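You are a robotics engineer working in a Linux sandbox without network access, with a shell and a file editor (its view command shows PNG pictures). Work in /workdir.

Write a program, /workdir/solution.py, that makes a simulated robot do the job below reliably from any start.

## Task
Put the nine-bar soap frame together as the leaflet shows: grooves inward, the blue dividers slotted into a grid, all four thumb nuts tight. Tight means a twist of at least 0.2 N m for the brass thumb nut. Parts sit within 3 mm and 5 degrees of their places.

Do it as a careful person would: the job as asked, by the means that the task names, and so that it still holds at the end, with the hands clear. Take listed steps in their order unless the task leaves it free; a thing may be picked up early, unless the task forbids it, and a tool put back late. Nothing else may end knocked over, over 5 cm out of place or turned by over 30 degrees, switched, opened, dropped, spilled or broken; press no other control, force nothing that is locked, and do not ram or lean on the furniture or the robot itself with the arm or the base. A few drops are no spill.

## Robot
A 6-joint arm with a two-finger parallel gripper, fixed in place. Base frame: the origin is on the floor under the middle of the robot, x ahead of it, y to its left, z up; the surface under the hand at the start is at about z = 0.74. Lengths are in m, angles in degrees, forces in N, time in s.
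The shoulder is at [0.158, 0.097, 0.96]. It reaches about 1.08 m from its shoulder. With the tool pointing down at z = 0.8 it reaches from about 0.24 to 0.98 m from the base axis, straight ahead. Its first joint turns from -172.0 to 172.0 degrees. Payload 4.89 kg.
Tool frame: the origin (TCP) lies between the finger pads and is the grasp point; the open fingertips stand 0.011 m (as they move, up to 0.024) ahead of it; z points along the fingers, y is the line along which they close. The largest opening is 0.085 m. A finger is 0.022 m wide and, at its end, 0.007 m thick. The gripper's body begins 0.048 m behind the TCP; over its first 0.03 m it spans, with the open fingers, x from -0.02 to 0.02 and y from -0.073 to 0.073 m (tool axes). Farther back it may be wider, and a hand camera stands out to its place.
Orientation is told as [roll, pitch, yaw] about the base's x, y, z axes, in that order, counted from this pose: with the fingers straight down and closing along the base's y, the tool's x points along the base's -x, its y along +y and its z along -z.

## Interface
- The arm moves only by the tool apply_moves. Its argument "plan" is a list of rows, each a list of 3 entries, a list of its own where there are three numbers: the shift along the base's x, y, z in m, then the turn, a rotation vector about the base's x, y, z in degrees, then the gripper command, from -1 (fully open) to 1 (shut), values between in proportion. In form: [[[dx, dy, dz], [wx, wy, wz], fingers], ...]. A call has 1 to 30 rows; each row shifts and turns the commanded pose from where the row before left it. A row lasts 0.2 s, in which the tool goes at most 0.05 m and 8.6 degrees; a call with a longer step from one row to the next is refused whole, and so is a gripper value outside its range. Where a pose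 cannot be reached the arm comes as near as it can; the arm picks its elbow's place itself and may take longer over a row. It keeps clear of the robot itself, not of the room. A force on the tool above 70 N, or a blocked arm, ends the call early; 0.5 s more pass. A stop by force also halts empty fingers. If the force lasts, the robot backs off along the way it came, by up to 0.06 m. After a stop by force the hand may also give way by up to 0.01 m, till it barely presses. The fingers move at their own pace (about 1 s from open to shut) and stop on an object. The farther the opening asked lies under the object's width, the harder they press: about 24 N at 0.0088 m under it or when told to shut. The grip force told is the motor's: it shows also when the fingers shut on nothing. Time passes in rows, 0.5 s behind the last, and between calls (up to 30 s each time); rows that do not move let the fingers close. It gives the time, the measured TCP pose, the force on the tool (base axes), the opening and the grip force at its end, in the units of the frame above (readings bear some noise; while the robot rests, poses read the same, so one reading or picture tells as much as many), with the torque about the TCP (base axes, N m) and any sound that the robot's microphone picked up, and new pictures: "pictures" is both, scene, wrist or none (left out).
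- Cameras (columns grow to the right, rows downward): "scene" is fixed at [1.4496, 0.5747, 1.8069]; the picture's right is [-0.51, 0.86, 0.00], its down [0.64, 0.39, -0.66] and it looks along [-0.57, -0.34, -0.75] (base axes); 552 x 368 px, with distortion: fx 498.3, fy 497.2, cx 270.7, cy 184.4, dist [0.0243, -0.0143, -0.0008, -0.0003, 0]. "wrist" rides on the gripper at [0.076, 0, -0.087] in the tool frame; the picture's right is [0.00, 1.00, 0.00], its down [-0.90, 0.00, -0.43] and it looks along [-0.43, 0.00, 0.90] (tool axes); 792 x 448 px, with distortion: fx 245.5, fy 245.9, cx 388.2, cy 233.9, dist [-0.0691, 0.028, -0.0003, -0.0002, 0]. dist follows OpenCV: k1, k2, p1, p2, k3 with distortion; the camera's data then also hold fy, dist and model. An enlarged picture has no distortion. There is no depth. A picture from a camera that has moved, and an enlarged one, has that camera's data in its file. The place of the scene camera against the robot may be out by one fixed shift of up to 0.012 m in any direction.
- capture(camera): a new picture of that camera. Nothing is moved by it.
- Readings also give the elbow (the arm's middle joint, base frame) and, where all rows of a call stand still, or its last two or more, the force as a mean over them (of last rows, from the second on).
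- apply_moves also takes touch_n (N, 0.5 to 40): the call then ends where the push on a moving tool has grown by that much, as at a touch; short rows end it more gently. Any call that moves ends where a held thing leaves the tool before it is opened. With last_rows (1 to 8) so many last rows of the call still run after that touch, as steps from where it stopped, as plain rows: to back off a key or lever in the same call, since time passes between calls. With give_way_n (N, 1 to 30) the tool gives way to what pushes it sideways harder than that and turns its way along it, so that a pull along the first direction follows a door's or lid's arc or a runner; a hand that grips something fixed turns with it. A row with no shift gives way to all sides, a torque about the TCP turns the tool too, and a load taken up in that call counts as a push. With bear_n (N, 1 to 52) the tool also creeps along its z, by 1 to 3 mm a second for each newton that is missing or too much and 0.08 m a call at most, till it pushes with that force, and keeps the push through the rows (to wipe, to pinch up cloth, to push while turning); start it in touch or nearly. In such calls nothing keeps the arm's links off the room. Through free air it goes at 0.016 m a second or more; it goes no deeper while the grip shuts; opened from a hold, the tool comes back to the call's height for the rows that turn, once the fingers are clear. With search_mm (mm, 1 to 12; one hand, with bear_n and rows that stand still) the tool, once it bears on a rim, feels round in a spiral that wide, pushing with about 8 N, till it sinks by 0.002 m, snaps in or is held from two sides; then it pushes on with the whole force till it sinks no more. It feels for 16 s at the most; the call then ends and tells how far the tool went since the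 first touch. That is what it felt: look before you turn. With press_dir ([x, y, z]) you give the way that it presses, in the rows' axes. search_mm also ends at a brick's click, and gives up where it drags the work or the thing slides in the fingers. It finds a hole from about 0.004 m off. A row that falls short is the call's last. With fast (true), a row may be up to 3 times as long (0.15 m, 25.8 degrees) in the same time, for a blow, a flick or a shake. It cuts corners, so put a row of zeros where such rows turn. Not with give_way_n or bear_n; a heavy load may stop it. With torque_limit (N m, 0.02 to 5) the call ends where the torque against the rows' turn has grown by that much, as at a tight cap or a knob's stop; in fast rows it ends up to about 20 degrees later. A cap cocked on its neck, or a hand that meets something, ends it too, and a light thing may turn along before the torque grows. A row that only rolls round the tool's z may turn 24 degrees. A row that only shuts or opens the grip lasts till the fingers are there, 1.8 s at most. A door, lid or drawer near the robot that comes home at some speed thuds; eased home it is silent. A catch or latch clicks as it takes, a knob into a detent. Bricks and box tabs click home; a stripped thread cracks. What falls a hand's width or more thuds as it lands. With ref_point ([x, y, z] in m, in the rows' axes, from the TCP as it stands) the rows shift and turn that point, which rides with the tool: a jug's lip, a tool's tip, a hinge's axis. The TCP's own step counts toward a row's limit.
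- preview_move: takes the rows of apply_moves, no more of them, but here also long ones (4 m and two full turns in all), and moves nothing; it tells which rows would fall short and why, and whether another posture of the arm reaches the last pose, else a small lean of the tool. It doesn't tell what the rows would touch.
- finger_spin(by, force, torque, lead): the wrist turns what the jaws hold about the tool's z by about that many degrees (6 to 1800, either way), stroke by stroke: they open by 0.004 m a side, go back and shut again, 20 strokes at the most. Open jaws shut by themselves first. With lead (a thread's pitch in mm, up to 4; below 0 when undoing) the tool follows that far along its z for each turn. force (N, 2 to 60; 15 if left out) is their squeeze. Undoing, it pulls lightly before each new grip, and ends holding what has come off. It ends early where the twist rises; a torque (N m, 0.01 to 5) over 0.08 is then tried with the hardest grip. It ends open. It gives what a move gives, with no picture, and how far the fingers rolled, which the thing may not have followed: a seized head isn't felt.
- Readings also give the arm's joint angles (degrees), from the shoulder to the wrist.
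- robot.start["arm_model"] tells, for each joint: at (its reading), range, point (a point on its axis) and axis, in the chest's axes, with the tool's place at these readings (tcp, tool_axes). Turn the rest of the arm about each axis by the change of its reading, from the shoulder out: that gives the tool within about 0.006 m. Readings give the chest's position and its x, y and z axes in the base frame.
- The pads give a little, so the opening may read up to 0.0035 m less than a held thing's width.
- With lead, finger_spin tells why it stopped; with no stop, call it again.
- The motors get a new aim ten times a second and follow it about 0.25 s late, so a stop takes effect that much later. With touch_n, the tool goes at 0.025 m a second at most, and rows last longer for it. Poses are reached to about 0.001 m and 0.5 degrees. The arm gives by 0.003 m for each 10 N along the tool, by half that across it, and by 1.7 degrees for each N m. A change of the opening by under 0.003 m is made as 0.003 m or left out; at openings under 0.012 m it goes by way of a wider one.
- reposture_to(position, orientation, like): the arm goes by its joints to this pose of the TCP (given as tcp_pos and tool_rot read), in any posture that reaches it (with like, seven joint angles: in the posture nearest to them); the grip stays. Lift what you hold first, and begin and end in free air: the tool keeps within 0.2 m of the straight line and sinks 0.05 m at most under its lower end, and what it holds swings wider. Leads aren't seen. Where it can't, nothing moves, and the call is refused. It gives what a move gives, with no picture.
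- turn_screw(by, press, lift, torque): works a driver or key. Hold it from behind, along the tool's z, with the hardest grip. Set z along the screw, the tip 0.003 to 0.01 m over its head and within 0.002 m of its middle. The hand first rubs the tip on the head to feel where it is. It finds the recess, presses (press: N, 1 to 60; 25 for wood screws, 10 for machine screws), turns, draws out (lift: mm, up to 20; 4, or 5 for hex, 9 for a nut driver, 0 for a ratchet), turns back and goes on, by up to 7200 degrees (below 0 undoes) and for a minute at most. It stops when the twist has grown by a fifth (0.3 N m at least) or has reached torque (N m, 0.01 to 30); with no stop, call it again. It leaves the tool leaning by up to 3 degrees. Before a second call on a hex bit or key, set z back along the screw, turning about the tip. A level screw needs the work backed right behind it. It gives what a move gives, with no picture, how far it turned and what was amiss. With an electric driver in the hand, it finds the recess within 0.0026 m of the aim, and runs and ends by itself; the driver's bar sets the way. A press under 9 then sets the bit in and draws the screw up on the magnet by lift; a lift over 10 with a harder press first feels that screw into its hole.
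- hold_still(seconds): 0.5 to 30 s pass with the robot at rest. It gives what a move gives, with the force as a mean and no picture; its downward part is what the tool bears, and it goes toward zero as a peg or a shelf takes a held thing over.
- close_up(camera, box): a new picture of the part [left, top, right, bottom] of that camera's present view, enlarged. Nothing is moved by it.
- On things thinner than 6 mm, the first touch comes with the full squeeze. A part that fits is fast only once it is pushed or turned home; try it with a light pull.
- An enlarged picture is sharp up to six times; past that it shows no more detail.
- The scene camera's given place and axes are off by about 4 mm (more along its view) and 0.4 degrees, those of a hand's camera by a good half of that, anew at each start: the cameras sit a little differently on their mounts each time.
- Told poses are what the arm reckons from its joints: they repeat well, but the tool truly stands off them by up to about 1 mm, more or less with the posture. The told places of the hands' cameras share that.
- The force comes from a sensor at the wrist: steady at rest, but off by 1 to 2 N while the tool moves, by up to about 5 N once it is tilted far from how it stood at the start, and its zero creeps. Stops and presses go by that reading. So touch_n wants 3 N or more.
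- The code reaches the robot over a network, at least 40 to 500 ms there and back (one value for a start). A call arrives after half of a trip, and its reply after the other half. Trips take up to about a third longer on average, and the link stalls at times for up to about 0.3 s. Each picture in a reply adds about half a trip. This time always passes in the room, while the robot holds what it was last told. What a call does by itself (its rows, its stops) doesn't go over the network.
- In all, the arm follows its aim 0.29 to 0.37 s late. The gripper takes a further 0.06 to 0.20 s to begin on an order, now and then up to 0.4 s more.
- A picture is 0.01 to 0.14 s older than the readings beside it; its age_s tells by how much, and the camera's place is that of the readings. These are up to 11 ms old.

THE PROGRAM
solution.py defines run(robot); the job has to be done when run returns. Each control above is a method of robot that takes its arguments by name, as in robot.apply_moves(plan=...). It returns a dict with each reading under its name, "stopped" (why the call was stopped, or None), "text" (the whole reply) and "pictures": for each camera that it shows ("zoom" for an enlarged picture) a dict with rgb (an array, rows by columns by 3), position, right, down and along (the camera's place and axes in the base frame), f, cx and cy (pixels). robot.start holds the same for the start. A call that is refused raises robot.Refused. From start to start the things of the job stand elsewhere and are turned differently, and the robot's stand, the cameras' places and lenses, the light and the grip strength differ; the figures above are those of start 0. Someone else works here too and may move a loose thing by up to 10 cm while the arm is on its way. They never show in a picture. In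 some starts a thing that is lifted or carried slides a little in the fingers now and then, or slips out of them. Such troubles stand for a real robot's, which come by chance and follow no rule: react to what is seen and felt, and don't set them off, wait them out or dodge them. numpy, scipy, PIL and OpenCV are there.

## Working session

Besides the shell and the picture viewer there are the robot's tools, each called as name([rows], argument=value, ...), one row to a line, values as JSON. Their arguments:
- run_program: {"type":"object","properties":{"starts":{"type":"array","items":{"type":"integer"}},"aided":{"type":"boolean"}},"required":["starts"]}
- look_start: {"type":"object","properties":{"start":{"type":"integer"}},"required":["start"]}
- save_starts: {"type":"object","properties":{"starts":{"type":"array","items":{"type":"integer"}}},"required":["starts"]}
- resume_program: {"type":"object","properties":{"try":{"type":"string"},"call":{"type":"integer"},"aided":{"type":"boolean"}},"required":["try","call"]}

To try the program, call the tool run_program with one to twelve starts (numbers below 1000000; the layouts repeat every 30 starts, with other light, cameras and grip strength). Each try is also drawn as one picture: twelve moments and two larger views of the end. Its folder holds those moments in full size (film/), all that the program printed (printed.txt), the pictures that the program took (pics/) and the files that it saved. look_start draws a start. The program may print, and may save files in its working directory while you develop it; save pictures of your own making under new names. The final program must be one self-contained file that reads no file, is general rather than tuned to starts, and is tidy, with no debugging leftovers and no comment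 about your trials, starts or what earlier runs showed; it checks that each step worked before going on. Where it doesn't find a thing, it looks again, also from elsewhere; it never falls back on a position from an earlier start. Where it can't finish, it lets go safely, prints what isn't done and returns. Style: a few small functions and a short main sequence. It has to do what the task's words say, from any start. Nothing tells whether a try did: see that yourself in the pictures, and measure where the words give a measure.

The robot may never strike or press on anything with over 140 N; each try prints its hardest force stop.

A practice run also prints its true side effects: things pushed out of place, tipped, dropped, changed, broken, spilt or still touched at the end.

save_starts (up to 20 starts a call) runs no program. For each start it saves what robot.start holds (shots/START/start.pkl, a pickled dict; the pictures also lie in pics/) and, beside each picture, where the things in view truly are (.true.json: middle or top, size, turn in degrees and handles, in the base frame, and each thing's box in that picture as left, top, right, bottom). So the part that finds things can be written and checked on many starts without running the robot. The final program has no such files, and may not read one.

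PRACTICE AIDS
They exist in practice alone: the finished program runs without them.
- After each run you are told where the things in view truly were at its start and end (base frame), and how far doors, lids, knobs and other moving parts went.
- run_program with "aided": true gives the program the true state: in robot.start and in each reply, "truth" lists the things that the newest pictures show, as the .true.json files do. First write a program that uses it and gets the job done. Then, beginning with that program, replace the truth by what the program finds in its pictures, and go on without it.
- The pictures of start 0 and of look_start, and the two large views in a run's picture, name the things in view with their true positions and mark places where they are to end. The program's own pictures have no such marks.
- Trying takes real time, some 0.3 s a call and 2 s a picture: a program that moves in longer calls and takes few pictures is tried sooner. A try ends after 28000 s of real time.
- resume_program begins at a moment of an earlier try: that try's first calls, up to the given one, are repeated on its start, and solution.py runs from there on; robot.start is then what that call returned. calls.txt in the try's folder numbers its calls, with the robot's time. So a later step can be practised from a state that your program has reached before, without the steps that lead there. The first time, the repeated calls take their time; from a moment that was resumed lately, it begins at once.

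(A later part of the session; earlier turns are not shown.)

```bash
cd /workdir/dev; cat p1_geom.py p2_shapes.py
```

```text
"""Assembles the nine-bar soap frame: long walls, end walls, dividers, thumb nuts.

Every part is found by fitting its known edges to camera pictures. Poses are 4x4 matrices in the
robot's base frame; a part's own frame lies in the middle of its top face, x along its length and
y toward its grooves.
"""
import re
from dataclasses import dataclass
from functools import lru_cache
from itertools import product

import cv2
import numpy as np
from scipy.ndimage import gaussian_filter1d, map_coordinates
from scipy.optimize import least_squares
from scipy.spatial import cKDTree
from scipy.spatial.transform import Rotation

MM = 0.001
TABLE_Z = 0.74
UP = np.array([0.0, 0.0, 1.0])


# ---------------------------------------------------------------- poses

def pose(position=(0, 0, 0), turn=(0, 0, 0)):
    """The pose with this position and this rotation vector in degrees."""
    matrix = np.eye(4)
    matrix[:3, :3] = Rotation.from_rotvec(turn, degrees=True).as_matrix()
    matrix[:3, 3] = position
    return matrix


def level(x, y, z, yaw=0.0):
    return pose((x, y, z), (0, 0, yaw))


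def moved(matrix, shift, turn=(0, 0, 0)):
    """The pose shifted, and turned about its own origin, along the base's axes."""
    return pose(place_of(matrix) + shift, turn) @ pose(-place_of(matrix)) @ matrix


def place_of(matrix):
    return matrix[:3, 3]


def turn_of(matrix):
    return Rotation.from_matrix(matrix[:3, :3]).as_rotvec(degrees=True)


def yaw_of(matrix):
    return np.degrees(np.arctan2(matrix[1, 0], matrix[0, 0]))


def tilt_of(matrix):
    return np.degrees(np.arccos(np.clip(abs(matrix[2, 2]), 0, 1)))


def is_level(matrix):
    return matrix[2, 2] > 0 and tilt_of(matrix) < 0.3


def carry(matrix, points):
    return np.asarray(points) @ matrix[:3, :3].T + matrix[:3, 3]


def inverse(matrix):
    return np.linalg.inv(matrix)


def unit(vectors):
    return vectors / (np.linalg.norm(vectors, axis=-1, keepdims=True) + 1e-12)


def dot(a, b):
    return np.sum(a * b, axis=-1)


def through(corners, step):
    """Points, at most a step apart, along the line through the corners."""
    corners = np.asarray(corners, float)
    return np.vstack([np.linspace(a, b, int(np.linalg.norm(b - a) / step) + 2) for a, b in zip(corners, corners[1:])])


def wrapped(angle, period=360.0):
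    return (angle + period / 2) % period - period / 2


@dataclass
class Box:
    """A solid block: the pose of its middle and its half sizes."""
    pose: np.ndarray
    half: np.ndarray

    def distance(self, points):
        beyond = np.abs(carry(inverse(self.pose), points)) - self.half
        return np.linalg.norm(np.maximum(beyond, 0), axis=-1) + np.minimum(beyond.max(axis=-1), 0)

    def surface(self, step=3 * MM):
        """A grid of points on all its faces."""
        ticks = [np.linspace(-half, half, int(2 * half / step) + 2) for half in self.half]
        faces = [np.meshgrid(*ticks[:axis], ticks[axis][[0, -1]], *ticks[axis + 1:]) for axis in range(3)]
        return carry(self.pose, np.vstack([np.stack(face, axis=-1).reshape(-1, 3) for face in faces]))

    def turned(self, turn):
        """The same block with its axes named anew, after this turn."""
        return Box(self.pose @ pose(turn=turn), np.abs(Rotation.from_rotvec(turn, degrees=True).inv().apply(self.half)))

    def hides(self, eye, points):
        """Which of the points lie behind the block, seen from the eye."""
        back = inverse(self.pose)
        start = carry(back, eye)
        ray = carry(back, points) - start + 1e-12
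        ends = np.stack([(-self.half - start) / ray, (self.half - start) / ray])
        enter, leave = ends.min(axis=0).max(axis=-1), ends.max(axis=0).min(axis=-1)
        return (enter < leave) & (leave > 0) & (enter < 1 - 4 * MM / np.linalg.norm(ray, axis=-1))


def block(frame, xs, ys, zs):
    """The block that spans these ranges, in mm, along the axes of the frame."""
    spans = np.array([xs, ys, zs]) * MM
    return Box(frame @ pose(spans.mean(axis=1)), np.abs(spans[:, 1] - spans[:, 0]) / 2)


# ---------------------------------------------------------------- the parts of the kit (mm)

STUDS = [(x, y) for x in (-131, 131) for y in (-88, 88)]
STUD_HEIGHT, THREAD, PITCH = 62, 6.5, 1.0
TIGHT, TIGHT_ENOUGH = 0.35, 0.22  # N m: the twist aimed at, and the least at which a weak grip may slip
TURNED_UP = 0.45  # A face that looks upward by this much is lit well enough to stand out.
BRIGHT, DARK = (0.33, 0.34, 0.33), (-0.33, -0.34, -0.33)
PALE_BLUE, BLUE, BRASS, PINK = (-0.25, 0.25, 1.0), (-1.0, 0.0, 1.0), (0.8, 0.5, -1.0), (1.0, -2.0, 1.0)


def edge(a, b, rounding=0.0, face=UP):
    """Sample rows [point, direction, outward, face normal, rounding] of the edge from a to b.

    The face lies to the left of the edge, seen along its normal from outside.
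    """
    a, b = np.array(a, float), np.array(b, float)
    count = max(4, int(np.linalg.norm(b - a) / 3))
    along = unit(b - a)
    points = a + np.linspace(0, 1, count + 2)[1:-1, None] * (b - a)
    rest = np.concatenate([along, np.cross(along, face), face, [rounding * MM]])
    return np.hstack([points * MM, np.tile(rest, (count, 1))])


def outline(corners, rounding=0.0):
    """The edges of a top face with these corners, given anticlockwise."""
    return np.vstack([edge((*a, 0), (*b, 0), rounding) for a, b in zip(corners, corners[1:] + corners[:1])])


def circle(centre, radius, count, rounding=0.0, hole=False, face=UP):
    angles = np.linspace(0, 2 * np.pi, count, endpoint=False)
    spokes = np.stack([np.cos(angles), np.sin(angles), 0 * angles], axis=1)
    outward = -spokes if hole else spokes
    return np.hstack([(centre + radius * spokes) * MM, np.cross(face, outward), outward,
                      np.tile([*face, rounding * MM], (count, 1))])


def strip_top(left, right, left_rounding, right_rounding):
    """The edges of a stretch of a divider's top between two chamfered ends."""
    return np.vstack([edge((left + 2, -1.5, 0), (right - 2, -1.5, 0), 0.2),
                      edge((right - 2, 1.5, 0), (left + 2, 1.5, 0), 0.2),
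                      edge((right, -1.5, 0), (right, 1.5, 0), right_rounding),
                      edge((left, 1.5, 0), (left, -1.5, 0), left_rounding)])


def rectangle(left, right, width):
    return [(left, -width / 2), (right, -width / 2), (right, width / 2), (left, width / 2)]


def grooved(length, width, grooves):
    """The corners of a wall's top, with grooves (middle, width, depth) in its +y side."""
    corners = rectangle(-length / 2, length / 2, width)
    for middle, wide, deep in sorted(grooves + [(-m, w, d) for m, w, d in grooves], reverse=True):
        corners[-1:-1] = [(middle + wide / 2, width / 2), (middle + wide / 2, width / 2 - deep),
                          (middle - wide / 2, width / 2 - deep), (middle - wide / 2, width / 2)]
    return corners


def edges_at(face, edges):
    """The edge samples of a top face, moved to a face with this pose."""
    return np.hstack([carry(face, edges[:, :3]), *(edges[:, k:k + 3] @ face[:3, :3].T for k in (3, 6, 9)), edges[:, 12:]])


def sides(length, width, height, slots=(), turn=90):
    """The edges of both broad faces. Slots are cut from the top, or with a turn of -90 from the bottom."""
    face = pose((0, 0, -height * MM / 2), (turn, 0, 0)) @ pose((0, 0, width * MM / 2))
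    edges = outline(grooved(length, height, list(slots)), 0.3)
    return np.vstack([edges_at(level(0, 0, 0, yaw) @ face, edges) for yaw in (0, 180)])


def nut_face(boss):
    """The rim and the bore of a thumb nut, from a side on which its middle stands out by this much."""
    return np.vstack([circle((0, 0, -boss), 12.7, 48, 1.4), circle((0, 0, 0), 3.3, 24, hole=True)])


@dataclass(eq=False)
class Shape:
    """A kind of part.

    Each of its colours weighs the channels so that it may be brighter than what borders it. rest is the
    height of its top as it waits on the table, and entry how far it goes down from first meeting the frame.
    """
    name: str
    size: tuple
    colours: tuple
    edges: np.ndarray
    rest: float
    seats: list = ()
    entry: float = 0.0


def opposite_seats(x, y, z, yaw):
    return [level(0, 0, 0, side) @ level(x * MM, y * MM, z * MM, yaw) for side in (0, 180)]


BASE = Shape("frame base", (290, 200, 16), (DARK,),
             np.vstack([outline(rectangle(-145, 145, 200), 1.0),
                        *(circle((x, y, STUD_HEIGHT), 2.0, 16, hole=True) for x, y in STUDS)]), 16)
LONG_WALL = Shape("long wall", (290, 20, 50), (BRIGHT,),
                  np.vstack([outline(grooved(290, 20, [(112.5, 16.5, 5), (35, 4.6, 4)]), 0.4),
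                             *(circle((x, 0, 0), 3.75, 16, hole=True) for x in (-131, 131)), sides(290, 20, 50)]),
                  50, opposite_seats(0, -88, 50, 0), 62)
END_WALL = Shape("end wall", (164, 15, 50), (BRIGHT,),
                 np.vstack([outline(grooved(164, 15, [(26, 4.6, 4)]), 0.4), sides(164, 15, 50)]),
                 50, opposite_seats(112.5, 0, 50, 90), 50)
LONG_DIVIDER = Shape("long divider", (216, 3, 64), (PALE_BLUE, BLUE),
                     np.vstack([strip_top(-108, -37.3, 3, 2.2), strip_top(-32.7, 32.7, 2.2, 2.2),
                                strip_top(37.3, 108, 2.2, 3), sides(216, 3, 64, [(35, 4.6, 32)])]),
                     72, opposite_seats(0, -26, 64, 0), 50)
SHORT_DIVIDER = Shape("short divider", (162, 3, 64), (PALE_BLUE, BLUE),
                      np.vstack([strip_top(-81, 81, 3, 3), sides(162, 3, 64, [(26, 4.6, 32)], -90)]),
                      72, opposite_seats(35, 0, 64, 90), 64)
NUT = Shape("thumb nut", (26, 26, 16), (BRASS, BRIGHT),
            np.vstack([nut_face(0), edges_at(pose((0, 0, -16 * MM), (0, 180, 0)), nut_face(6))]),
            16, [level(x * MM, y * MM, 66 * MM) for x, y in STUDS], 12)
LEAFLET_FOOT = Shape("leaflet's foot", (420, 2, 2), (BRIGHT,), edge((-210, 0, 0), (210, 0, 0)), 0)
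LEAFLET = Shape("leaflet", (500, 297, 2), (), None, 0)
HOLDER = Shape("divider holder", (140, 132, 24), (), None, 24)
LEAFLET_SLOPE, SOAP_HEIGHT = 63, 60

WALLS, DIVIDERS = (LONG_WALL, END_WALL), (LONG_DIVIDER, SHORT_DIVIDER)
KIT = (*WALLS, *DIVIDERS, NUT)


@dataclass(eq=False)
class Part:
    """A thing of the kit.

    While it is held, grip is its pose in the tool's frame, width what it measures between the fingers,
    and home the pose it was taken from.
    Once it has been fitted, seat is its pose on the base.
    """
    shape: Shape
    pose: np.ndarray
    grip: np.ndarray = None
    width: float = 0.0
    home: np.ndarray = None
    seat: np.ndarray = None
    tight: bool = False

    def box(self):
        length, width, height = self.shape.size
        return block(self.pose, (-length / 2, length / 2), (-width / 2, width / 2), (-height, 0))

    def middle(self):
        return place_of(self.box().pose)

    def shows_a_face(self):
        return (self.shape.edges[:, 9:12] @ self.pose[2, :3]).max() > TURNED_UP

    def flipped(self, turn):
        """The part as it would be, turned about its middle."""
        middle = pose((0, 0, -self.shape.size[2] * MM / 2))
        return Part(self.shape, self.pose @ middle @ pose(turn=turn) @ inverse(middle))

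    def corners(self, margin, heights=(0,)):
        """The corners of its top face, widened by the margin, at these heights over it (mm)."""
        xs, ys = ((-size / 2 - margin, size / 2 + margin) for size in self.shape.size[:2])
        return carry(self.pose, np.array(list(product(xs, ys, heights))) * MM)
```

```bash
cd /workdir/dev; cat p4_arm.py p5_cam.py
```

```text
# ---------------------------------------------------------------- the arm

POINTING_DOWN = pose(turn=(0, 180, 0))
UPPER_ARM, FOREARM, WRIST_ASIDE, WRIST_AHEAD, HAND_LENGTH = 0.425, 0.392, 0.134, 0.1, 0.242
LINK_RADIUS, ROLL_RANGE = 0.042, 169
CLEAR_Z, LOW_LOOK_Z, OVER_LEAFLET_Z = 0.838, 0.9, 1.08
FELL_SHORT = "it fell short"


def hand_down(position, yaw, lean=(0, 0, 0)):
    """The tool's pose with the fingers down, leant by a rotation vector and then turned by yaw."""
    return level(*position, yaw) @ pose(turn=lean) @ POINTING_DOWN


def yaw_and_lean(tool):
    lean = unit(np.cross(-UP, tool[:3, 2])) * tilt_of(tool)
    yaw = yaw_of(pose(turn=-lean) @ tool @ POINTING_DOWN)
    return yaw, carry(level(0, 0, 0, -yaw), lean)


@dataclass
class Posture:
    """How the arm stands for a pose of the tool."""
    slack: float
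    swing: float
    roll: float
    links: np.ndarray

    def is_possible(self):
        return 5 * MM < self.slack < 0.62 and abs(self.swing) < 165 and abs(self.roll) < ROLL_RANGE

    def ease(self):
        return self.is_possible(), -abs(self.roll)


class Arm:
    """Moves the robot and keeps its last readings."""

    def __init__(self, robot):
        self.robot, self.reply = robot, robot.start
        self.shoulder = np.add(robot.start["chest position"], robot.start["arm_model"]["point"][0])
        self.aim, self.opening = self.tool, 0.03

    @property
    def tool(self):
        turn = Rotation.from_euler("xyz", self.reply["tool_rot"], degrees=True).as_rotvec(degrees=True)
        return pose(self.reply["tcp_pos"], turn) @ POINTING_DOWN

    @property
    def width(self):
        return self.reply["grip_width"]

    def posture(self, tool):
        """The reach left over, the first and last joint's angles, and points along the forearm and wrist."""
        ahead, fingers = tool[:3, 2], tool[:3, 1]
        centre = place_of(tool) - HAND_LENGTH * ahead
        x, y, _ = centre - self.shoulder
        swing = np.arctan2(y, x) - np.arcsin(min(WRIST_ASIDE / np.hypot(x, y), 1))
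        aside = np.array([-np.sin(swing), np.cos(swing), 0])
        outward = unit(np.cross(ahead, aside))
        knee = centre - WRIST_AHEAD * outward
        hinge = knee - WRIST_ASIDE * aside
        span = np.linalg.norm(hinge - self.shoulder)
        line = (hinge - self.shoulder) / span
        foot = (span ** 2 + UPPER_ARM ** 2 - FOREARM ** 2) / (2 * span)
        elbow = self.shoulder + foot * line + np.sqrt(max(UPPER_ARM ** 2 - foot ** 2, 0)) * np.cross(line, aside)
        roll = np.arctan2(fingers @ outward, fingers @ np.cross(outward, ahead))
        links = through([elbow, hinge, knee - 0.15 * aside, knee, centre, centre + 0.14 * ahead], 0.02)
        return Posture(UPPER_ARM + FOREARM - span, np.degrees(swing), np.degrees(roll), links)

    def drawn_in(self, tool, slack=10 * MM):
        """The pose, drawn toward the shoulder till the arm has this much reach left over."""
        while self.posture(tool).slack < slack:
            tool = moved(tool, 2 * MM * unit((self.shoulder - place_of(tool)) * (1, 1, 0)))
        return tool

    def within_reach(self, tool):
        """The pose, drawn in and turned as far as the arm needs."""
        tool = self.drawn_in(tool)
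        roll = self.posture(tool).roll
        return tool @ pose(turn=(0, 0, np.clip(roll, -ROLL_RANGE, ROLL_RANGE) - roll))

    def path(self, start, goal, step=0.04):
        """Poses along a line, as straight as the arm reaches; the hand turns the way that its last joint allows."""
        ends = []
        for tool in (start, goal):
            (yaw, lean), posture = yaw_and_lean(tool), self.posture(tool)
            free_yaw = posture.swing - posture.roll
            ends.append(np.array([*place_of(tool), free_yaw + wrapped(yaw - free_yaw), *lean]))
        change = ends[1] - ends[0]
        count = max(np.linalg.norm(change[:3]) / step, (abs(change[3]) + np.linalg.norm(change[4:])) / 8)
        between = [hand_down(v[:3], v[3], v[4:]) for v in np.linspace(*ends, int(count) + 2)[1:-1]]
        return [*(self.drawn_in(tool, 2 * MM) for tool in between), goal]

    def follow(self, poses, openings=None, **options):
        """Goes through the poses, with these openings of the fingers. Returns why it stopped early, or None."""
        rows = []
        for goal, self.opening in zip(poses, openings or len(poses) * [self.opening]):
            shift, turn = place_of(goal) - place_of(self.aim), turn_of(goal @ inverse(self.aim))
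            count = int(max(np.linalg.norm(shift) / 0.049, np.linalg.norm(turn) / 8.5)) + 1
            shift, turn = np.round(shift / count, 4), np.round(turn / count, 2)
            rows += count * [[shift.tolist(), turn.tolist(), float(np.clip(1 - self.opening / 0.0425, -1, 1))]]
            self.aim = moved(self.aim, count * shift, count * turn)
        for first in range(0, len(rows), 30):
            self.reply = self.robot.apply_moves(plan=rows[first:first + 30], **options)
            if self.reply["stopped"]:
                self.aim = self.tool
                return self.reply["stopped"]
        return None

    def move(self, *goals, step=0.04, **options):
        """Goes from goal to goal. Returns why it did not get to the last, or None."""
        poses = [self.aim]
        for goal in goals:
            poses += self.path(poses[-1], goal, step)
        stopped = self.follow(poses[1:] + 2 * poses[-1:], **options)
        off = change_of(inverse(self.aim) @ self.tool)
        if np.linalg.norm(off[:3]) > 4 or np.linalg.norm(off[3:]) > 2:
            self.aim, stopped = self.tool, stopped or FELL_SHORT
            note('SHORT', off)  #DBG
        return stopped

    def settle(self, goal, tolerance=(0.2, 0.2, 1.0, 0.11, 0.11, 0.11)):
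        """Brings the tool to the goal within the tolerance (mm and degrees, in its own axes).

        The motors make no step under 1 mm or half a degree, and so each move ends a little off, by
        chance. An axis that is off is stepped away and back till it lands well; the others stay put.
        """
        self.move(goal)
        for attempt in range(24):
            off = change_of(inverse(goal) @ self.tool)
            wrong = np.abs(off) > np.multiply(tolerance, 1 + attempt / 24)
            if not wrong.any():
                break
            aim = self.aim @ nudge(-0.3 * off * wrong)
            away = aim @ nudge(np.multiply(wrong, (2, 2, -2, 1.1, 1.1, 1.1)) * (1 + attempt * 0.13 % 0.5))
            self.follow([moved(away, 4 * MM * wrong[4] * UP), aim, aim, aim])
        note('settle', attempt, off)  #DBG

    def set_opening(self, opening):
        self.opening = opening
        return self.follow([self.aim])

    def rise_to(self, height, step=0.04):
        """Goes up to this height: straight, as far as the arm reaches."""
        way = max(height - self.aim[2, 3], 0)
        rises = [*np.linspace(0, way, int(way / step) + 2)[1:], way, way]
        self.follow([self.within_reach(moved(self.aim, rise * UP)) for rise in rises])

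    def press(self, force):
        """Pushes along the fingers with this force, giving way to the sides."""
        self.follow(20 * [self.aim], bear_n=force, give_way_n=2)
        self.aim = self.tool
        note('press', self.reply['tcp_pos'], self.reply['ft_force'], self.reply['stopped'])  #DBG

    def spin(self, torque):
        """Screws on what stands between the fingers. Returns the twist at which it stopped, in N m, or 0."""
        self.reply = self.robot.finger_spin(by=1800, force=50, torque=torque, lead=PITCH)
        self.aim, self.opening = self.tool, self.width
        note('spin', self.reply['fingers rolled'], self.reply['strokes'], self.reply['stopped'], self.reply['tcp_pos'], self.reply['tool_rot'], self.width)  #DBG
        why = self.reply["stopped"] or ""
        slipped_at = re.search(r"([\d.]+) N m", why)
        return torque if "torque asked" in why else float(slipped_at[1]) if slipped_at else 0.0


# ---------------------------------------------------------------- the hand's camera

class Eye:
    """The camera on the hand, with the correction of its mount."""

    def __init__(self, arm):
        self.arm, self.mount = arm, np.eye(4)
        self.picture = arm.robot.start["pictures"]["wrist"]
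        self.seat = inverse(arm.tool) @ View(self.picture).told

    def tool_in(self, view):
        return view.told @ inverse(self.seat)

    def look(self, points=None):
        """An enlarged picture of these points, or of all that lies ahead of the fingers."""
        height, width = self.picture["rgb"].shape[:2]
        box = np.array([0, 0, width, 0.8 * height])
        if points is not None:
            plain = View(self.picture, self.mount)
            plain.told = self.arm.tool @ self.seat
            pixels = plain.pixels(points)
            low, high = np.clip([pixels.min(axis=0) - 12, pixels.max(axis=0) + 12], box[:2], box[2:])
            size = np.maximum(high - low, (width / 6, height / 6))
            corner = np.clip((low + high - size) / 2, 0, (width, height) - size)
            box = np.concatenate([corner, corner + size])
        reply = self.arm.robot.close_up(camera="wrist", box=[int(v) for v in box])
        view = View(reply["pictures"]["zoom"], self.mount)
        # The camera's told place is not quite in step with the tool's; what counts is the tool's.
        view.told = moved(view.told, place_of(self.arm.tool) - place_of(self.tool_in(view)))
        view.blockers = hand_blocks(self.tool_in(view), self.arm.width)
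        return view


def hand_blocks(tool, opening):
    """Blocks that cover the gripper."""
    gap, tip = opening / MM / 2, 25
    blocks = [block(tool, (-24, 24), (-75, 75), (-75, -45))]
    for side in (-1, 1):
        blocks += [block(tool, (-13, 13), (side * (gap - 1), side * (gap + 11)), (-20, tip)),
                   block(tool, (-21, 21), (side * min(gap - 1, 12), side * (gap + 42)), (-45, -14))]
    return blocks
```

```bash
cd /workdir/dev; cat p6_plan.py p7_bench.py
```

```text
# ---------------------------------------------------------------- choosing a grasp

LIFT = 0.065
PAD, PLAY = 11, 6  # mm: half the width of a finger, and the room between an open finger and the part
MOST_LEAN, MOST_LEAN_AT_REST = 72, 52


def fingertip(gap):
    """How far (mm) the fingertips stand ahead of the TCP when each is this far from the middle."""
    return np.sqrt(57 ** 2 - (gap - 5) ** 2) - 32.5


@lru_cache
def hand_points(opening):
    """Points on the outside of the gripper and its camera, in the tool's frame."""
    gap = opening / MM / 2
    tip = fingertip(gap)
    finger = through([(PAD, gap, tip), (PAD, gap + 7, tip), (PAD, gap + 13, tip - 37), (20, gap + 31, tip - 48),
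                      (20, gap + 31, tip - 58), (20, 68, -75), (38, 45, -95)], 4)
    outline = np.vstack([finger, through([(20, gap + 13, -48), (20, 0, -48), (38, 0, -85)], 6)])
    camera = list(product(range(56, 100, 8), range(-32, 40, 8), [-72]))
    return np.vstack([camera, *(outline * (x, y, 1) for x in (-1, -0.5, 0, 0.5, 1) for y in (-1, 1))]) * MM


def backed(tool, distance):
    return tool @ pose((0, 0, -distance))


def lean_of(tool):
    return np.degrees(np.arccos(np.clip(-tool[2, 2], -1, 1)))


def aligned(part):
    """How shut fingers hold a part that has this pose in the tool's frame: centred, and flat between the pads."""
    if part.shape is NUT:
        part = part.flipped((0, 0, np.degrees(np.arctan2(-part.pose[1, 0], part.pose[1, 1]))))
    if part.shape in WALLS and part.pose[2, 2] > 0.3:
        part = part.flipped((0, 180, 0))
    axis = np.abs(part.pose[1, :3]).argmax()
    turn = np.degrees(np.cross(part.pose[:3, axis] * np.sign(part.pose[1, axis]), (0, 1, 0)))
    return pose(part.middle() * (1, 0, 1), turn) @ pose(-part.middle()) @ part.pose


@dataclass
class Grasp:
    """Takes a block from its top by its y sides: shifted along it, leant across it by tip and along it by rake.

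    A tipped grasp hooks the block's upper edge, and the closing fingers roll the block into line with them.
    """
    box: Box
    along: float
    tip: float
    rake: float

    def lean(self):
        tip, rake = np.radians([self.tip, self.rake])
        backward = np.sin(rake), -np.cos(rake) * np.sin(tip), np.cos(rake) * np.cos(tip)
        return np.degrees(np.arccos(np.clip(self.box.pose[2, :3] @ backward, -1, 1)))

    def effort(self):
        return 0.65 * abs(self.tip) + 0.35 * self.lean() + 0.2 * abs(self.along)

    def width(self):
        return 2 * self.box.half[1]

    def hooked_edge(self):
        return self.box.pose @ pose(self.box.half * (0, np.copysign(1, self.tip), 1) + (self.along * MM, 0, 0))

    def hand(self):
        """The tool's pose and its opening."""
        _, width, height = 2 * self.box.half / MM
        angles = np.radians(np.abs([self.tip, self.rake]))
        (cos_tip, cos_rake), (sin_tip, sin_rake) = np.cos(angles), np.sin(angles)
        depth = min(31 - 0.3 * abs(self.tip), (height - 3) * cos_tip - (width + PLAY + 7 * cos_tip) * sin_tip)
        gap = ((width + PLAY + depth * sin_tip) / cos_tip + PLAY) / 2
        pads = np.array([0, -np.copysign(gap - PLAY, self.tip), PAD * (cos_rake + sin_rake) - depth]) * MM
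        tool = self.hooked_edge() @ pose(turn=(self.tip, 0, 0)) @ pose(pads, (0, self.rake, 0)) @ POINTING_DOWN
        return backed(tool, (fingertip(gap) - PAD) * MM), 2 * gap * MM

    def grip(self, part, tool):
        """The pose that the part gets in the frame of this tool."""
        edge = self.hooked_edge()
        return aligned(Part(part.shape, inverse(tool) @ edge @ pose(turn=(self.tip, 0, 0)) @ inverse(edge) @ part.pose))


def grasps_of(part):
    """The ways to take a part as it lies: a nut across its diameter, a bar by its faces or by its edges."""
    if part.shape is NUT:
        (x, y, _), tilt = part.pose[:3, 2], tilt_of(part.pose)
        yaws = np.degrees(np.arctan2(y, x)) + (np.arange(0, 360, 15) if tilt < 8 else np.array([0, 180]))
        half = part.box().half + 5 * MM * np.sin(np.radians(tilt)) * UP
        return [Grasp(Box(level(*part.middle(), yaw), half), 0, 0, rake)
                for yaw, rake in product(yaws, range(-50, 51, 5))]
    grasps = []
    for roll, yaw in product((0, 90, 180, -90), (0, 180)):
        box = part.box().turned((roll, 0, 0)).turned((0, 0, yaw))
        by_faces, faces_up = roll % 180 == 0, box.pose[2, 2] > 0.8
        alongs, tips, rakes = range(-45, 46, 15), [0], range(-48, 49, 6)
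        if by_faces and part.shape in DIVIDERS:
            alongs = (-15, 50, -55) if part.shape is LONG_DIVIDER else (0, -52, 52)
            tips, rakes = ([0], range(-21, 22, 3)) if faces_up else (range(-50, 51, 5), [0])
        elif by_faces and faces_up:
            tips, rakes = range(-44, 45, 4), range(-30, 31, 6)
        grasps += [Grasp(box, *choice) for choice in product(alongs, tips, rakes)]
    return [grasp for grasp in grasps if grasp.lean() < MOST_LEAN]


def stances(shape):
    """The poses in which a part can rest on the origin, each with a price for the steps that then remain.

    A regrasp turns a part by a quarter: a wall from flat to on end to upright, a nut from upside down to
    its side to upright. A divider that lies flat on a narrow ledge can be scooped up by its faces.
    """
    on_end, flat = [(0, 90, 0), (0, -90, 0)], [(90, 0, 0), (-90, 0, 0)]
    nearer, farther = (on_end, flat) if shape in WALLS else (on_end, [(0, 180, 0)]) if shape is NUT else (flat, [])
    half = np.multiply(shape.size, MM / 2)
    return [(price, pose(np.abs(pose(turn=turn)[2, :3]) @ half * UP, turn) @ pose(half * UP))
            for price, turns in ((0, [(0, 0, 0)]), (100, nearer), (200, farther)) for turn in turns]


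def outlook(stances, grip, opening):
    """The price of the best of the stances into which a part can be brought with this grip."""
    tools = [(price, place @ inverse(grip)) for price, place in stances]
    return min((price + 0.35 * lean_of(tool) for price, tool in tools
                if lean_of(tool) < MOST_LEAN_AT_REST and carry(tool, hand_points(opening))[:, 2].min() > 0),
               default=np.inf)


@dataclass
class Obstacles:
    """A tree of points on the things to keep away from, and the base, which like the table may be all but touched."""
    tree: cKDTree
    base: Box

    def room(self, arm, tool, opening):
        """How far the hand and the wrist keep from them."""
        hand, links = carry(tool, hand_points(opening)), arm.posture(tool).links
        return min(self.tree.query(hand, distance_upper_bound=0.02)[0].min(),
                   3 * min(hand[:, 2].min() - TABLE_Z, self.base.distance(hand).min()),
                   self.tree.query(links, distance_upper_bound=0.07)[0].min() - LINK_RADIUS - 5 * MM)


def tightness(arm, tool, opening, part, obstacles):
    """The price of bringing the open hand in to this pose, round the part."""
    tools = [backed(tool, distance) for distance in (0, 0.015, 0.035, LIFT)]
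    if not all(arm.posture(tool).is_possible() for tool in tools):
        return np.inf
    if part.shape is not NUT and part.box().distance(carry(tool, hand_points(opening))).min() < 3 * MM:
        return np.inf
    room = min(obstacles.room(arm, tool, opening) for tool in tools) / MM
    tightness.room = room  #DBG
    return 0.5 * max(12 - room, 0) + 10 * max(6 - room, 0) if room > 1.5 else np.inf


def best_grasp(arm, part, obstacles, surcharge):
    """The price of the cheapest grasp, with what has to follow it and the surcharge on its grip; and that grasp."""
    least, best, rests = np.inf, None, stances(part.shape)
    for grasp in sorted(grasps_of(part), key=Grasp.effort):
        if grasp.effort() >= least:
            break
        tool, opening = grasp.hand()
        grip = grasp.grip(part, tool)
        price = grasp.effort() + outlook(rests, grip, grasp.width() + 2 * PLAY * MM)
        if price < least:
            price += tightness(arm, tool, opening, part, obstacles)
        if price < least and (price := price + surcharge(grip)) < least:
            least, best = price, grasp
            best.room, best.cost = tightness.room, price  #DBG
    return least, best


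# ---------------------------------------------------------------- what lies on the table

ON_TABLE = (5, 5, 0.01, 0.01, 0.01, 3)
ANY_WAY = (2, 2, 3, 1, 2, 1)
MATCH = 0.4


class Trouble(Exception):
    """A step did not work."""


def best_way_round(views, part, others=(), reach=4 * MM):
    """Fits a part that may have slid on the table; a standing wall is tried with its grooves to either side."""
    ways = [part.flipped((0, 0, yaw)) for yaw in ((0, 180) if part.shape in WALLS and is_level(part.pose) else (0,))]
    spread = (*ON_TABLE[:5], 0.01 if part.shape is NUT else ON_TABLE[5])
    matches = [fit(views, [way], spread, reach, others, pose(part.middle())) for way in ways]
    best = np.argmax([match.mean() for match in matches])
    part.pose = ways[best].pose
    return matches[best].min()


def mottle(view, base):
    """How uneven the picture is where the base's plain dark top would be."""
    shades = from_above(view, carry(base.pose, grid_about((0, 0), 0.08, 0.01, 0))).mean(axis=-1)
    return shades.std() / shades.mean()


def soap_points(views, centre, others):
    """Points on top of the pink soap bars that lie about the kit."""
    top = grid_about(centre, 0.6, 4 * MM, TABLE_Z + SOAP_HEIGHT * MM)
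    pink, other = False, False
    for view, points in product(views, (top, top - (SOAP_HEIGHT - 5) * MM * UP)):
        colours, shown = from_above(view, points), view.shows(points, others)
        is_pink = colours @ np.float32(PINK) > 0.07 * colours.sum(axis=-1) + 5
        pink, other = pink | (shown & is_pink & (points is top)), other | (shown & ~is_pink)
    return top[pink & ~other]


def find_leaflet(views, base):
    """The leaflet's face, which leans back from its foot beside the base, in a list; or an empty list."""
    found = []
    for side in (0, 180):
        spot = base.pose @ level(0, 0, 0, side) @ pose((0, 0.28, 0))
        found += search(views, LEAFLET_FOOT, place_of(spot), 0.15, 3 * MM, others=[base.box()],
                        yaws=yaw_of(spot) + np.arange(-16, 17), most=1)
    found.sort(key=lambda hit: -hit[0])
    note('leaflet', [(round(float(f[0]), 2), show(f[1].pose @ pose((0, .0965, 0)))) for f in found])  #DBG
    face = pose(turn=(LEAFLET_SLOPE, 0, 0)) @ pose((0, LEAFLET.size[1] * MM / 2, 0))
    return [Part(LEAFLET, foot.pose @ face) for _, foot in found[:1]]


class Bench:
    """The base, the parts fitted to it, the parts that wait, and what else stands in the way."""

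    def __init__(self, robot):
        self.arm = Arm(robot)
        self.eye = Eye(self.arm)
        self.base, self.fitted, self.loose, self.held = None, [], [], None
        self.leaflet, self.holder, self.soap, self.places = [], [], np.zeros((0, 3)), []

    @property
    def frame(self):
        return [self.base, *self.fitted]

    def free_seats(self, shape):
        return [seat for seat in shape.seats if not any(part.seat is seat for part in self.fitted)]

    def waiting(self, shape):
        return [part for part in self.loose if part.shape is shape]

    def missing(self, shape):
        in_hand = self.held is not None and self.held.shape is shape
        return len(self.free_seats(shape)) - len(self.waiting(shape)) - in_hand

    def boxes(self, but=None):
        return [part.box() for part in self.frame + self.loose if part is not but]

    def obstacles(self, but=None):
        studs = [(x * MM, y * MM, z * MM) for x, y in STUDS for z in range(2, STUD_HEIGHT + 1, 3)]
        boxes = [part.box() for part in self.fitted + self.loose + self.leaflet + self.holder if part is not but]
        boxes.append(Part(BASE, moved(self.base.pose, -7 * MM * UP)).box())
        points = np.vstack([self.soap, carry(self.base.pose, studs), *(box.surface() for box in boxes)])
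        return Obstacles(cKDTree(points), self.base.box())

    def is_clear(self, tool):
        """Tells whether the hand and what it holds stay above the kit and away from the things that stand taller."""
        points = carry(tool, hand_points(self.arm.opening))
        if self.held:
            points = np.vstack([points, Part(self.held.shape, tool @ self.held.grip).box().surface(0.02)])
        links = self.arm.posture(tool).links
        return points[:, 2].min() > CLEAR_Z and all(
            box.distance(points).min() > 12 * MM and box.distance(links).min() > LINK_RADIUS
            for box in (part.box() for part in self.leaflet + self.loose))

    def travel(self, goal):
        """Goes up as far as is needed to clear everything, across, and down to the goal."""
        arm = self.arm
        for height in np.arange(min(arm.aim[2, 3], goal[2, 3]), 1.2, 0.01):
            corners = [arm.within_reach(moved(tool, (height - tool[2, 3]) * UP)) if tool[2, 3] < height else tool
                       for tool in (arm.aim, goal)]
            if all(self.is_clear(tool) for tool in [corners[0], *arm.path(*corners)]):
                break
        if height > max(0.93, arm.aim[2, 3], goal[2, 3]): note('  high', height)  #DBG
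        stopped = arm.move(*corners, goal, step=0.02 if self.held else 0.04)
        if stopped == FELL_SHORT:
            stopped = arm.move(corners[1], goal, step=0.02)
        if stopped:
            raise Trouble(f"the arm was stopped on its way: {stopped}")

    def look(self, points=None):
        """A picture from the hand, in which what it holds counts as blocking the view."""
        view = self.eye.look(points)
        if self.held:
            view.blockers.append(Part(self.held.shape, self.arm.tool @ self.held.grip).box())
        return view

    def looks_from(self, stations, z, points=None, centre=None):
        """Pictures from over these stations (x, y and the hand's yaw, along the base's axes) round it or a centre."""
        centre = place_of(self.base.pose) if centre is None else centre
        swing = self.arm.posture(hand_down(centre, 0)).swing
        base = level(*centre, swing + wrapped(yaw_of(self.base.pose) - swing, 180))
        if self.arm.posture(self.arm.aim).roll > 0:
            stations = stations[::-1]
        views = []
        for x, y, yaw in stations:
            self.travel(self.arm.within_reach(hand_down((*carry(base, (x, y, 0))[:2], z), yaw_of(base) + yaw)))
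            views.append(self.look(points))
        return views

    def overview(self, centre=None, points=None):
        return self.looks_from([(0, 0, 90), (0, 0, 0), (0, 0, -90)], OVER_LEAFLET_Z, points, centre)

    def frame_points(self):
        return self.base.corners(5, (0, STUD_HEIGHT))

    def find_base(self):
        """Finds the base in the scene's picture, and then from above. Returns the views from above, or None."""
        scene = View(self.arm.robot.capture(camera="scene")["pictures"]["scene"])
        hits = search([scene], BASE, self.arm.shoulder + (0.25, 0, 0), 0.9, 6 * MM)
        guesses = [part for _, part in sorted(hits, key=lambda hit: mottle(scene, hit[1]) - hit[0])]
        for self.base in ([self.base] if self.base else []) + guesses:
            views = self.overview()
            for _, self.base in search(views[-1:], BASE, place_of(self.base.pose), 0.13, 3 * MM, most=1):
                if fit(views[-1:], [self.base], (5, 5, 5, 0.01, 0.01, 3), 5 * MM).min() > MATCH:
                    self.base.pose[2, 3] = TABLE_Z + BASE.rest * MM
                    return views
        return None

    def calibrate(self, high):
        """Fits the mount of the hand's camera to these views of the base and to closer ones."""
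        low = self.looks_from([(0.04, 0, 90), (-0.02, 0, 0), (-0.04, 0, -90)], LOW_LOOK_Z, self.frame_points())
        for reach in (8 * MM, 2 * MM):
            fit(high + low, [self.base], ON_TABLE, reach, calibrate=True)
        match = min(match_of([view], [self.base]).mean() for view in high + low)
        note('calibrated', round(match, 2), show(self.base.pose), change_of(low[0].mount))  #DBG
        self.eye.mount = low[0].mount if match > 0.3 else np.eye(4)
        return match > 0.3

    def survey(self):
        """Finds the base, calibrates the hand's camera on it, and finds all the rest."""
        for _ in range(3):
            self.arm.rise_to(OVER_LEAFLET_Z)
            if (views := self.find_base()) and self.calibrate(views):
                break
        else:
            raise Trouble("the frame's base was not found")
        self.leaflet = find_leaflet(views, self.base)
        self.take_stock(views, self.find_loose)
        self.soap = soap_points(views, place_of(self.base.pose), self.boxes())
        self.places = [place_of(part.pose) for part in self.loose if part.shape not in DIVIDERS]
        self.find_holder()

    def find_holder(self):
        """The holder lies under the middle of the waiting dividers."""
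        if dividers := [part.pose for part in self.loose if part.shape in DIVIDERS]:
            x, y, _ = place_of(np.mean(dividers, axis=0))
            self.holder = [Part(HOLDER, level(x, y, TABLE_Z + HOLDER.rest * MM, yaw_of(dividers[0])))]

    def take_stock(self, views, find):
        """Looks for the parts that are missing: in these views, and then from all round the base."""
        for station in [None, (0.25, 0, 0), (-0.25, 0, 0), (0, 0.2, 0), (0, -0.2, 0)]:
            views = self.overview(carry(self.base.pose, station)) if station else views
            for shape in KIT:
                find(views, shape)
            if not any(self.missing(shape) > (shape in DIVIDERS and bool(self.waiting(shape))) for shape in KIT):
                break

    def forget_moved(self, views):
        """Follows the loose parts in the views, and forgets those that are no longer there."""
        for part in list(self.loose):
            others = self.boxes(but=part) + [leaflet.box() for leaflet in self.leaflet]
            showing = [view for view in views if view.shows(place_of(part.pose)[None], others)[0]]
            if len(showing) > 1 and part.shows_a_face() and best_way_round(showing, part, others) < MATCH:
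                note('moved', part.shape.name, show(part.pose))  #DBG
                self.loose.remove(part)

    def find_strays(self, views, shape):
        """Adds the unknown parts of this shape, however they lie; each is borne out by closer pictures."""
        while self.missing(shape) > 0:
            known = self.fitted + self.loose + self.leaflet
            part = stray_part(views, shape, place_of(self.eye.tool_in(views[1])), 0.4, known)
            if part:
                close = self.overview(part.middle(), part.corners(25, (15, -15 - shape.size[2])))
                part = stray_part(close, shape, part.middle(), 0.05, known)
            if not part:
                break
            come_to_rest(part)
            self.adopt(part)

    def adopt(self, part):
        """Counts a part that has fallen into its seat as fitted, and any other as loose."""
        for seat in self.free_seats(part.shape):
            place = self.base.pose @ seat
            x, y, _, *turn = change_of(inverse(place) @ part.pose)
            askew = np.hypot(*turn[:2]) > 8 or (part.shape is not NUT and abs(turn[2]) > 5)
            if part.shape in DIVIDERS:
                askew = tilt_of(part.pose) > 8 or abs(wrapped(yaw_of(part.pose) - yaw_of(place), 180)) > 5
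            if np.hypot(x, y) < 4 and not askew:
                part.seat, part.pose = seat, place
        (self.loose if part.seat is None else self.fitted).append(part)
        note('found', part.shape.name, part.middle() / MM, turn_of(part.pose), 'SEATED' * (part.seat is not None))  #DBG

    def find_loose(self, views, shape):
        """Adds the parts of this shape that the views show and that aren't known yet."""
        if (missing := self.missing(shape)) <= 0:
            return
        centre, screen, found = place_of(self.eye.tool_in(views[0])), [part.box() for part in self.leaflet], []
        for score, part in search(views, shape, centre, 0.48, 2 * MM, others=screen, most=14):
            if all(other.box().distance(part.box().surface(0.01)).min() > 2 * MM for other in self.fitted + self.loose):
                found.append((score + best_way_round(views, part, self.boxes()), part))
        found.sort(key=lambda hit: -hit[0])
        note('search', shape.name, [(round(float(score), 2), show(part.pose)) for score, part in found[:missing + 1]])  #DBG
        self.loose += [part for score, part in found[:missing] if score > (1.0 if shape is LONG_WALL else 1.33)]

    def refit_frame(self, views):
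        """Follows the frame as a whole and then each part in its play. Returns how well the whole matches."""
        before = self.base.pose  #DBG
        match = fit(views, self.frame, (3, 3, 0.5, 0.02, 0.02, 1), 3 * MM, [part.box() for part in self.loose])
        note('frame', match, change_of(inverse(before) @ self.base.pose))  #DBG
        for part in self.fitted if match.max() > MATCH else ():
            before = part.pose  #DBG
            fit(views, [part], (0.5, 0.5, 0.05, 0.01, 0.01, 0.2), 1.5 * MM, self.boxes(but=part))
            note('   ', part.shape.name, change_of(inverse(before) @ part.pose)[[0, 1, 5]], change_of(inverse(self.base.pose @ part.seat) @ part.pose)[[0, 1, 2, 5]])  #DBG
        return match

    def shift_frame(self, motion):
        for part in self.frame:
            part.pose = motion @ part.pose

    def find_frame(self, views):
        """Follows the frame to where it now stands, even if it has been moved."""
        mark = (self.fitted or [self.base])[0]
        last = mark.pose
        if self.refit_frame(views).min() > MATCH:
            return
        for _, guess in search(views, mark.shape, place_of(last), 0.15, 3 * MM, z=last[2, 3],
                               yaws=yaw_of(last) + np.arange(-45, 46)):
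            self.shift_frame(guess.pose @ inverse(mark.pose))
            if self.refit_frame(views).min() > MATCH:
                return
        self.shift_frame(last @ inverse(mark.pose))
        raise Trouble("the frame is not to be seen")

    def seat_pose(self, shape, seat):
        """Where a part belongs: its ends follow the grooves of the walls as these really stand."""
        place = self.base.pose @ seat
        guides = [part for part in self.fitted if part.shape is (END_WALL if shape is LONG_DIVIDER else LONG_WALL)]
        if shape in (LONG_WALL, NUT):
            return place
        ends = []
        for end in carry(place, [(side * shape.size[0] * MM / 2, 0, 0) for side in (-1, 1)]):
            guide = min(guides, key=lambda part: part.box().distance(end))
            ends.append(carry(guide.pose @ inverse(self.base.pose @ guide.seat), end))
        x, y, _ = ends[1] - ends[0]
        return level(*np.mean(ends, axis=0)[:2], place[2, 3], np.degrees(np.arctan2(y, x)))
```

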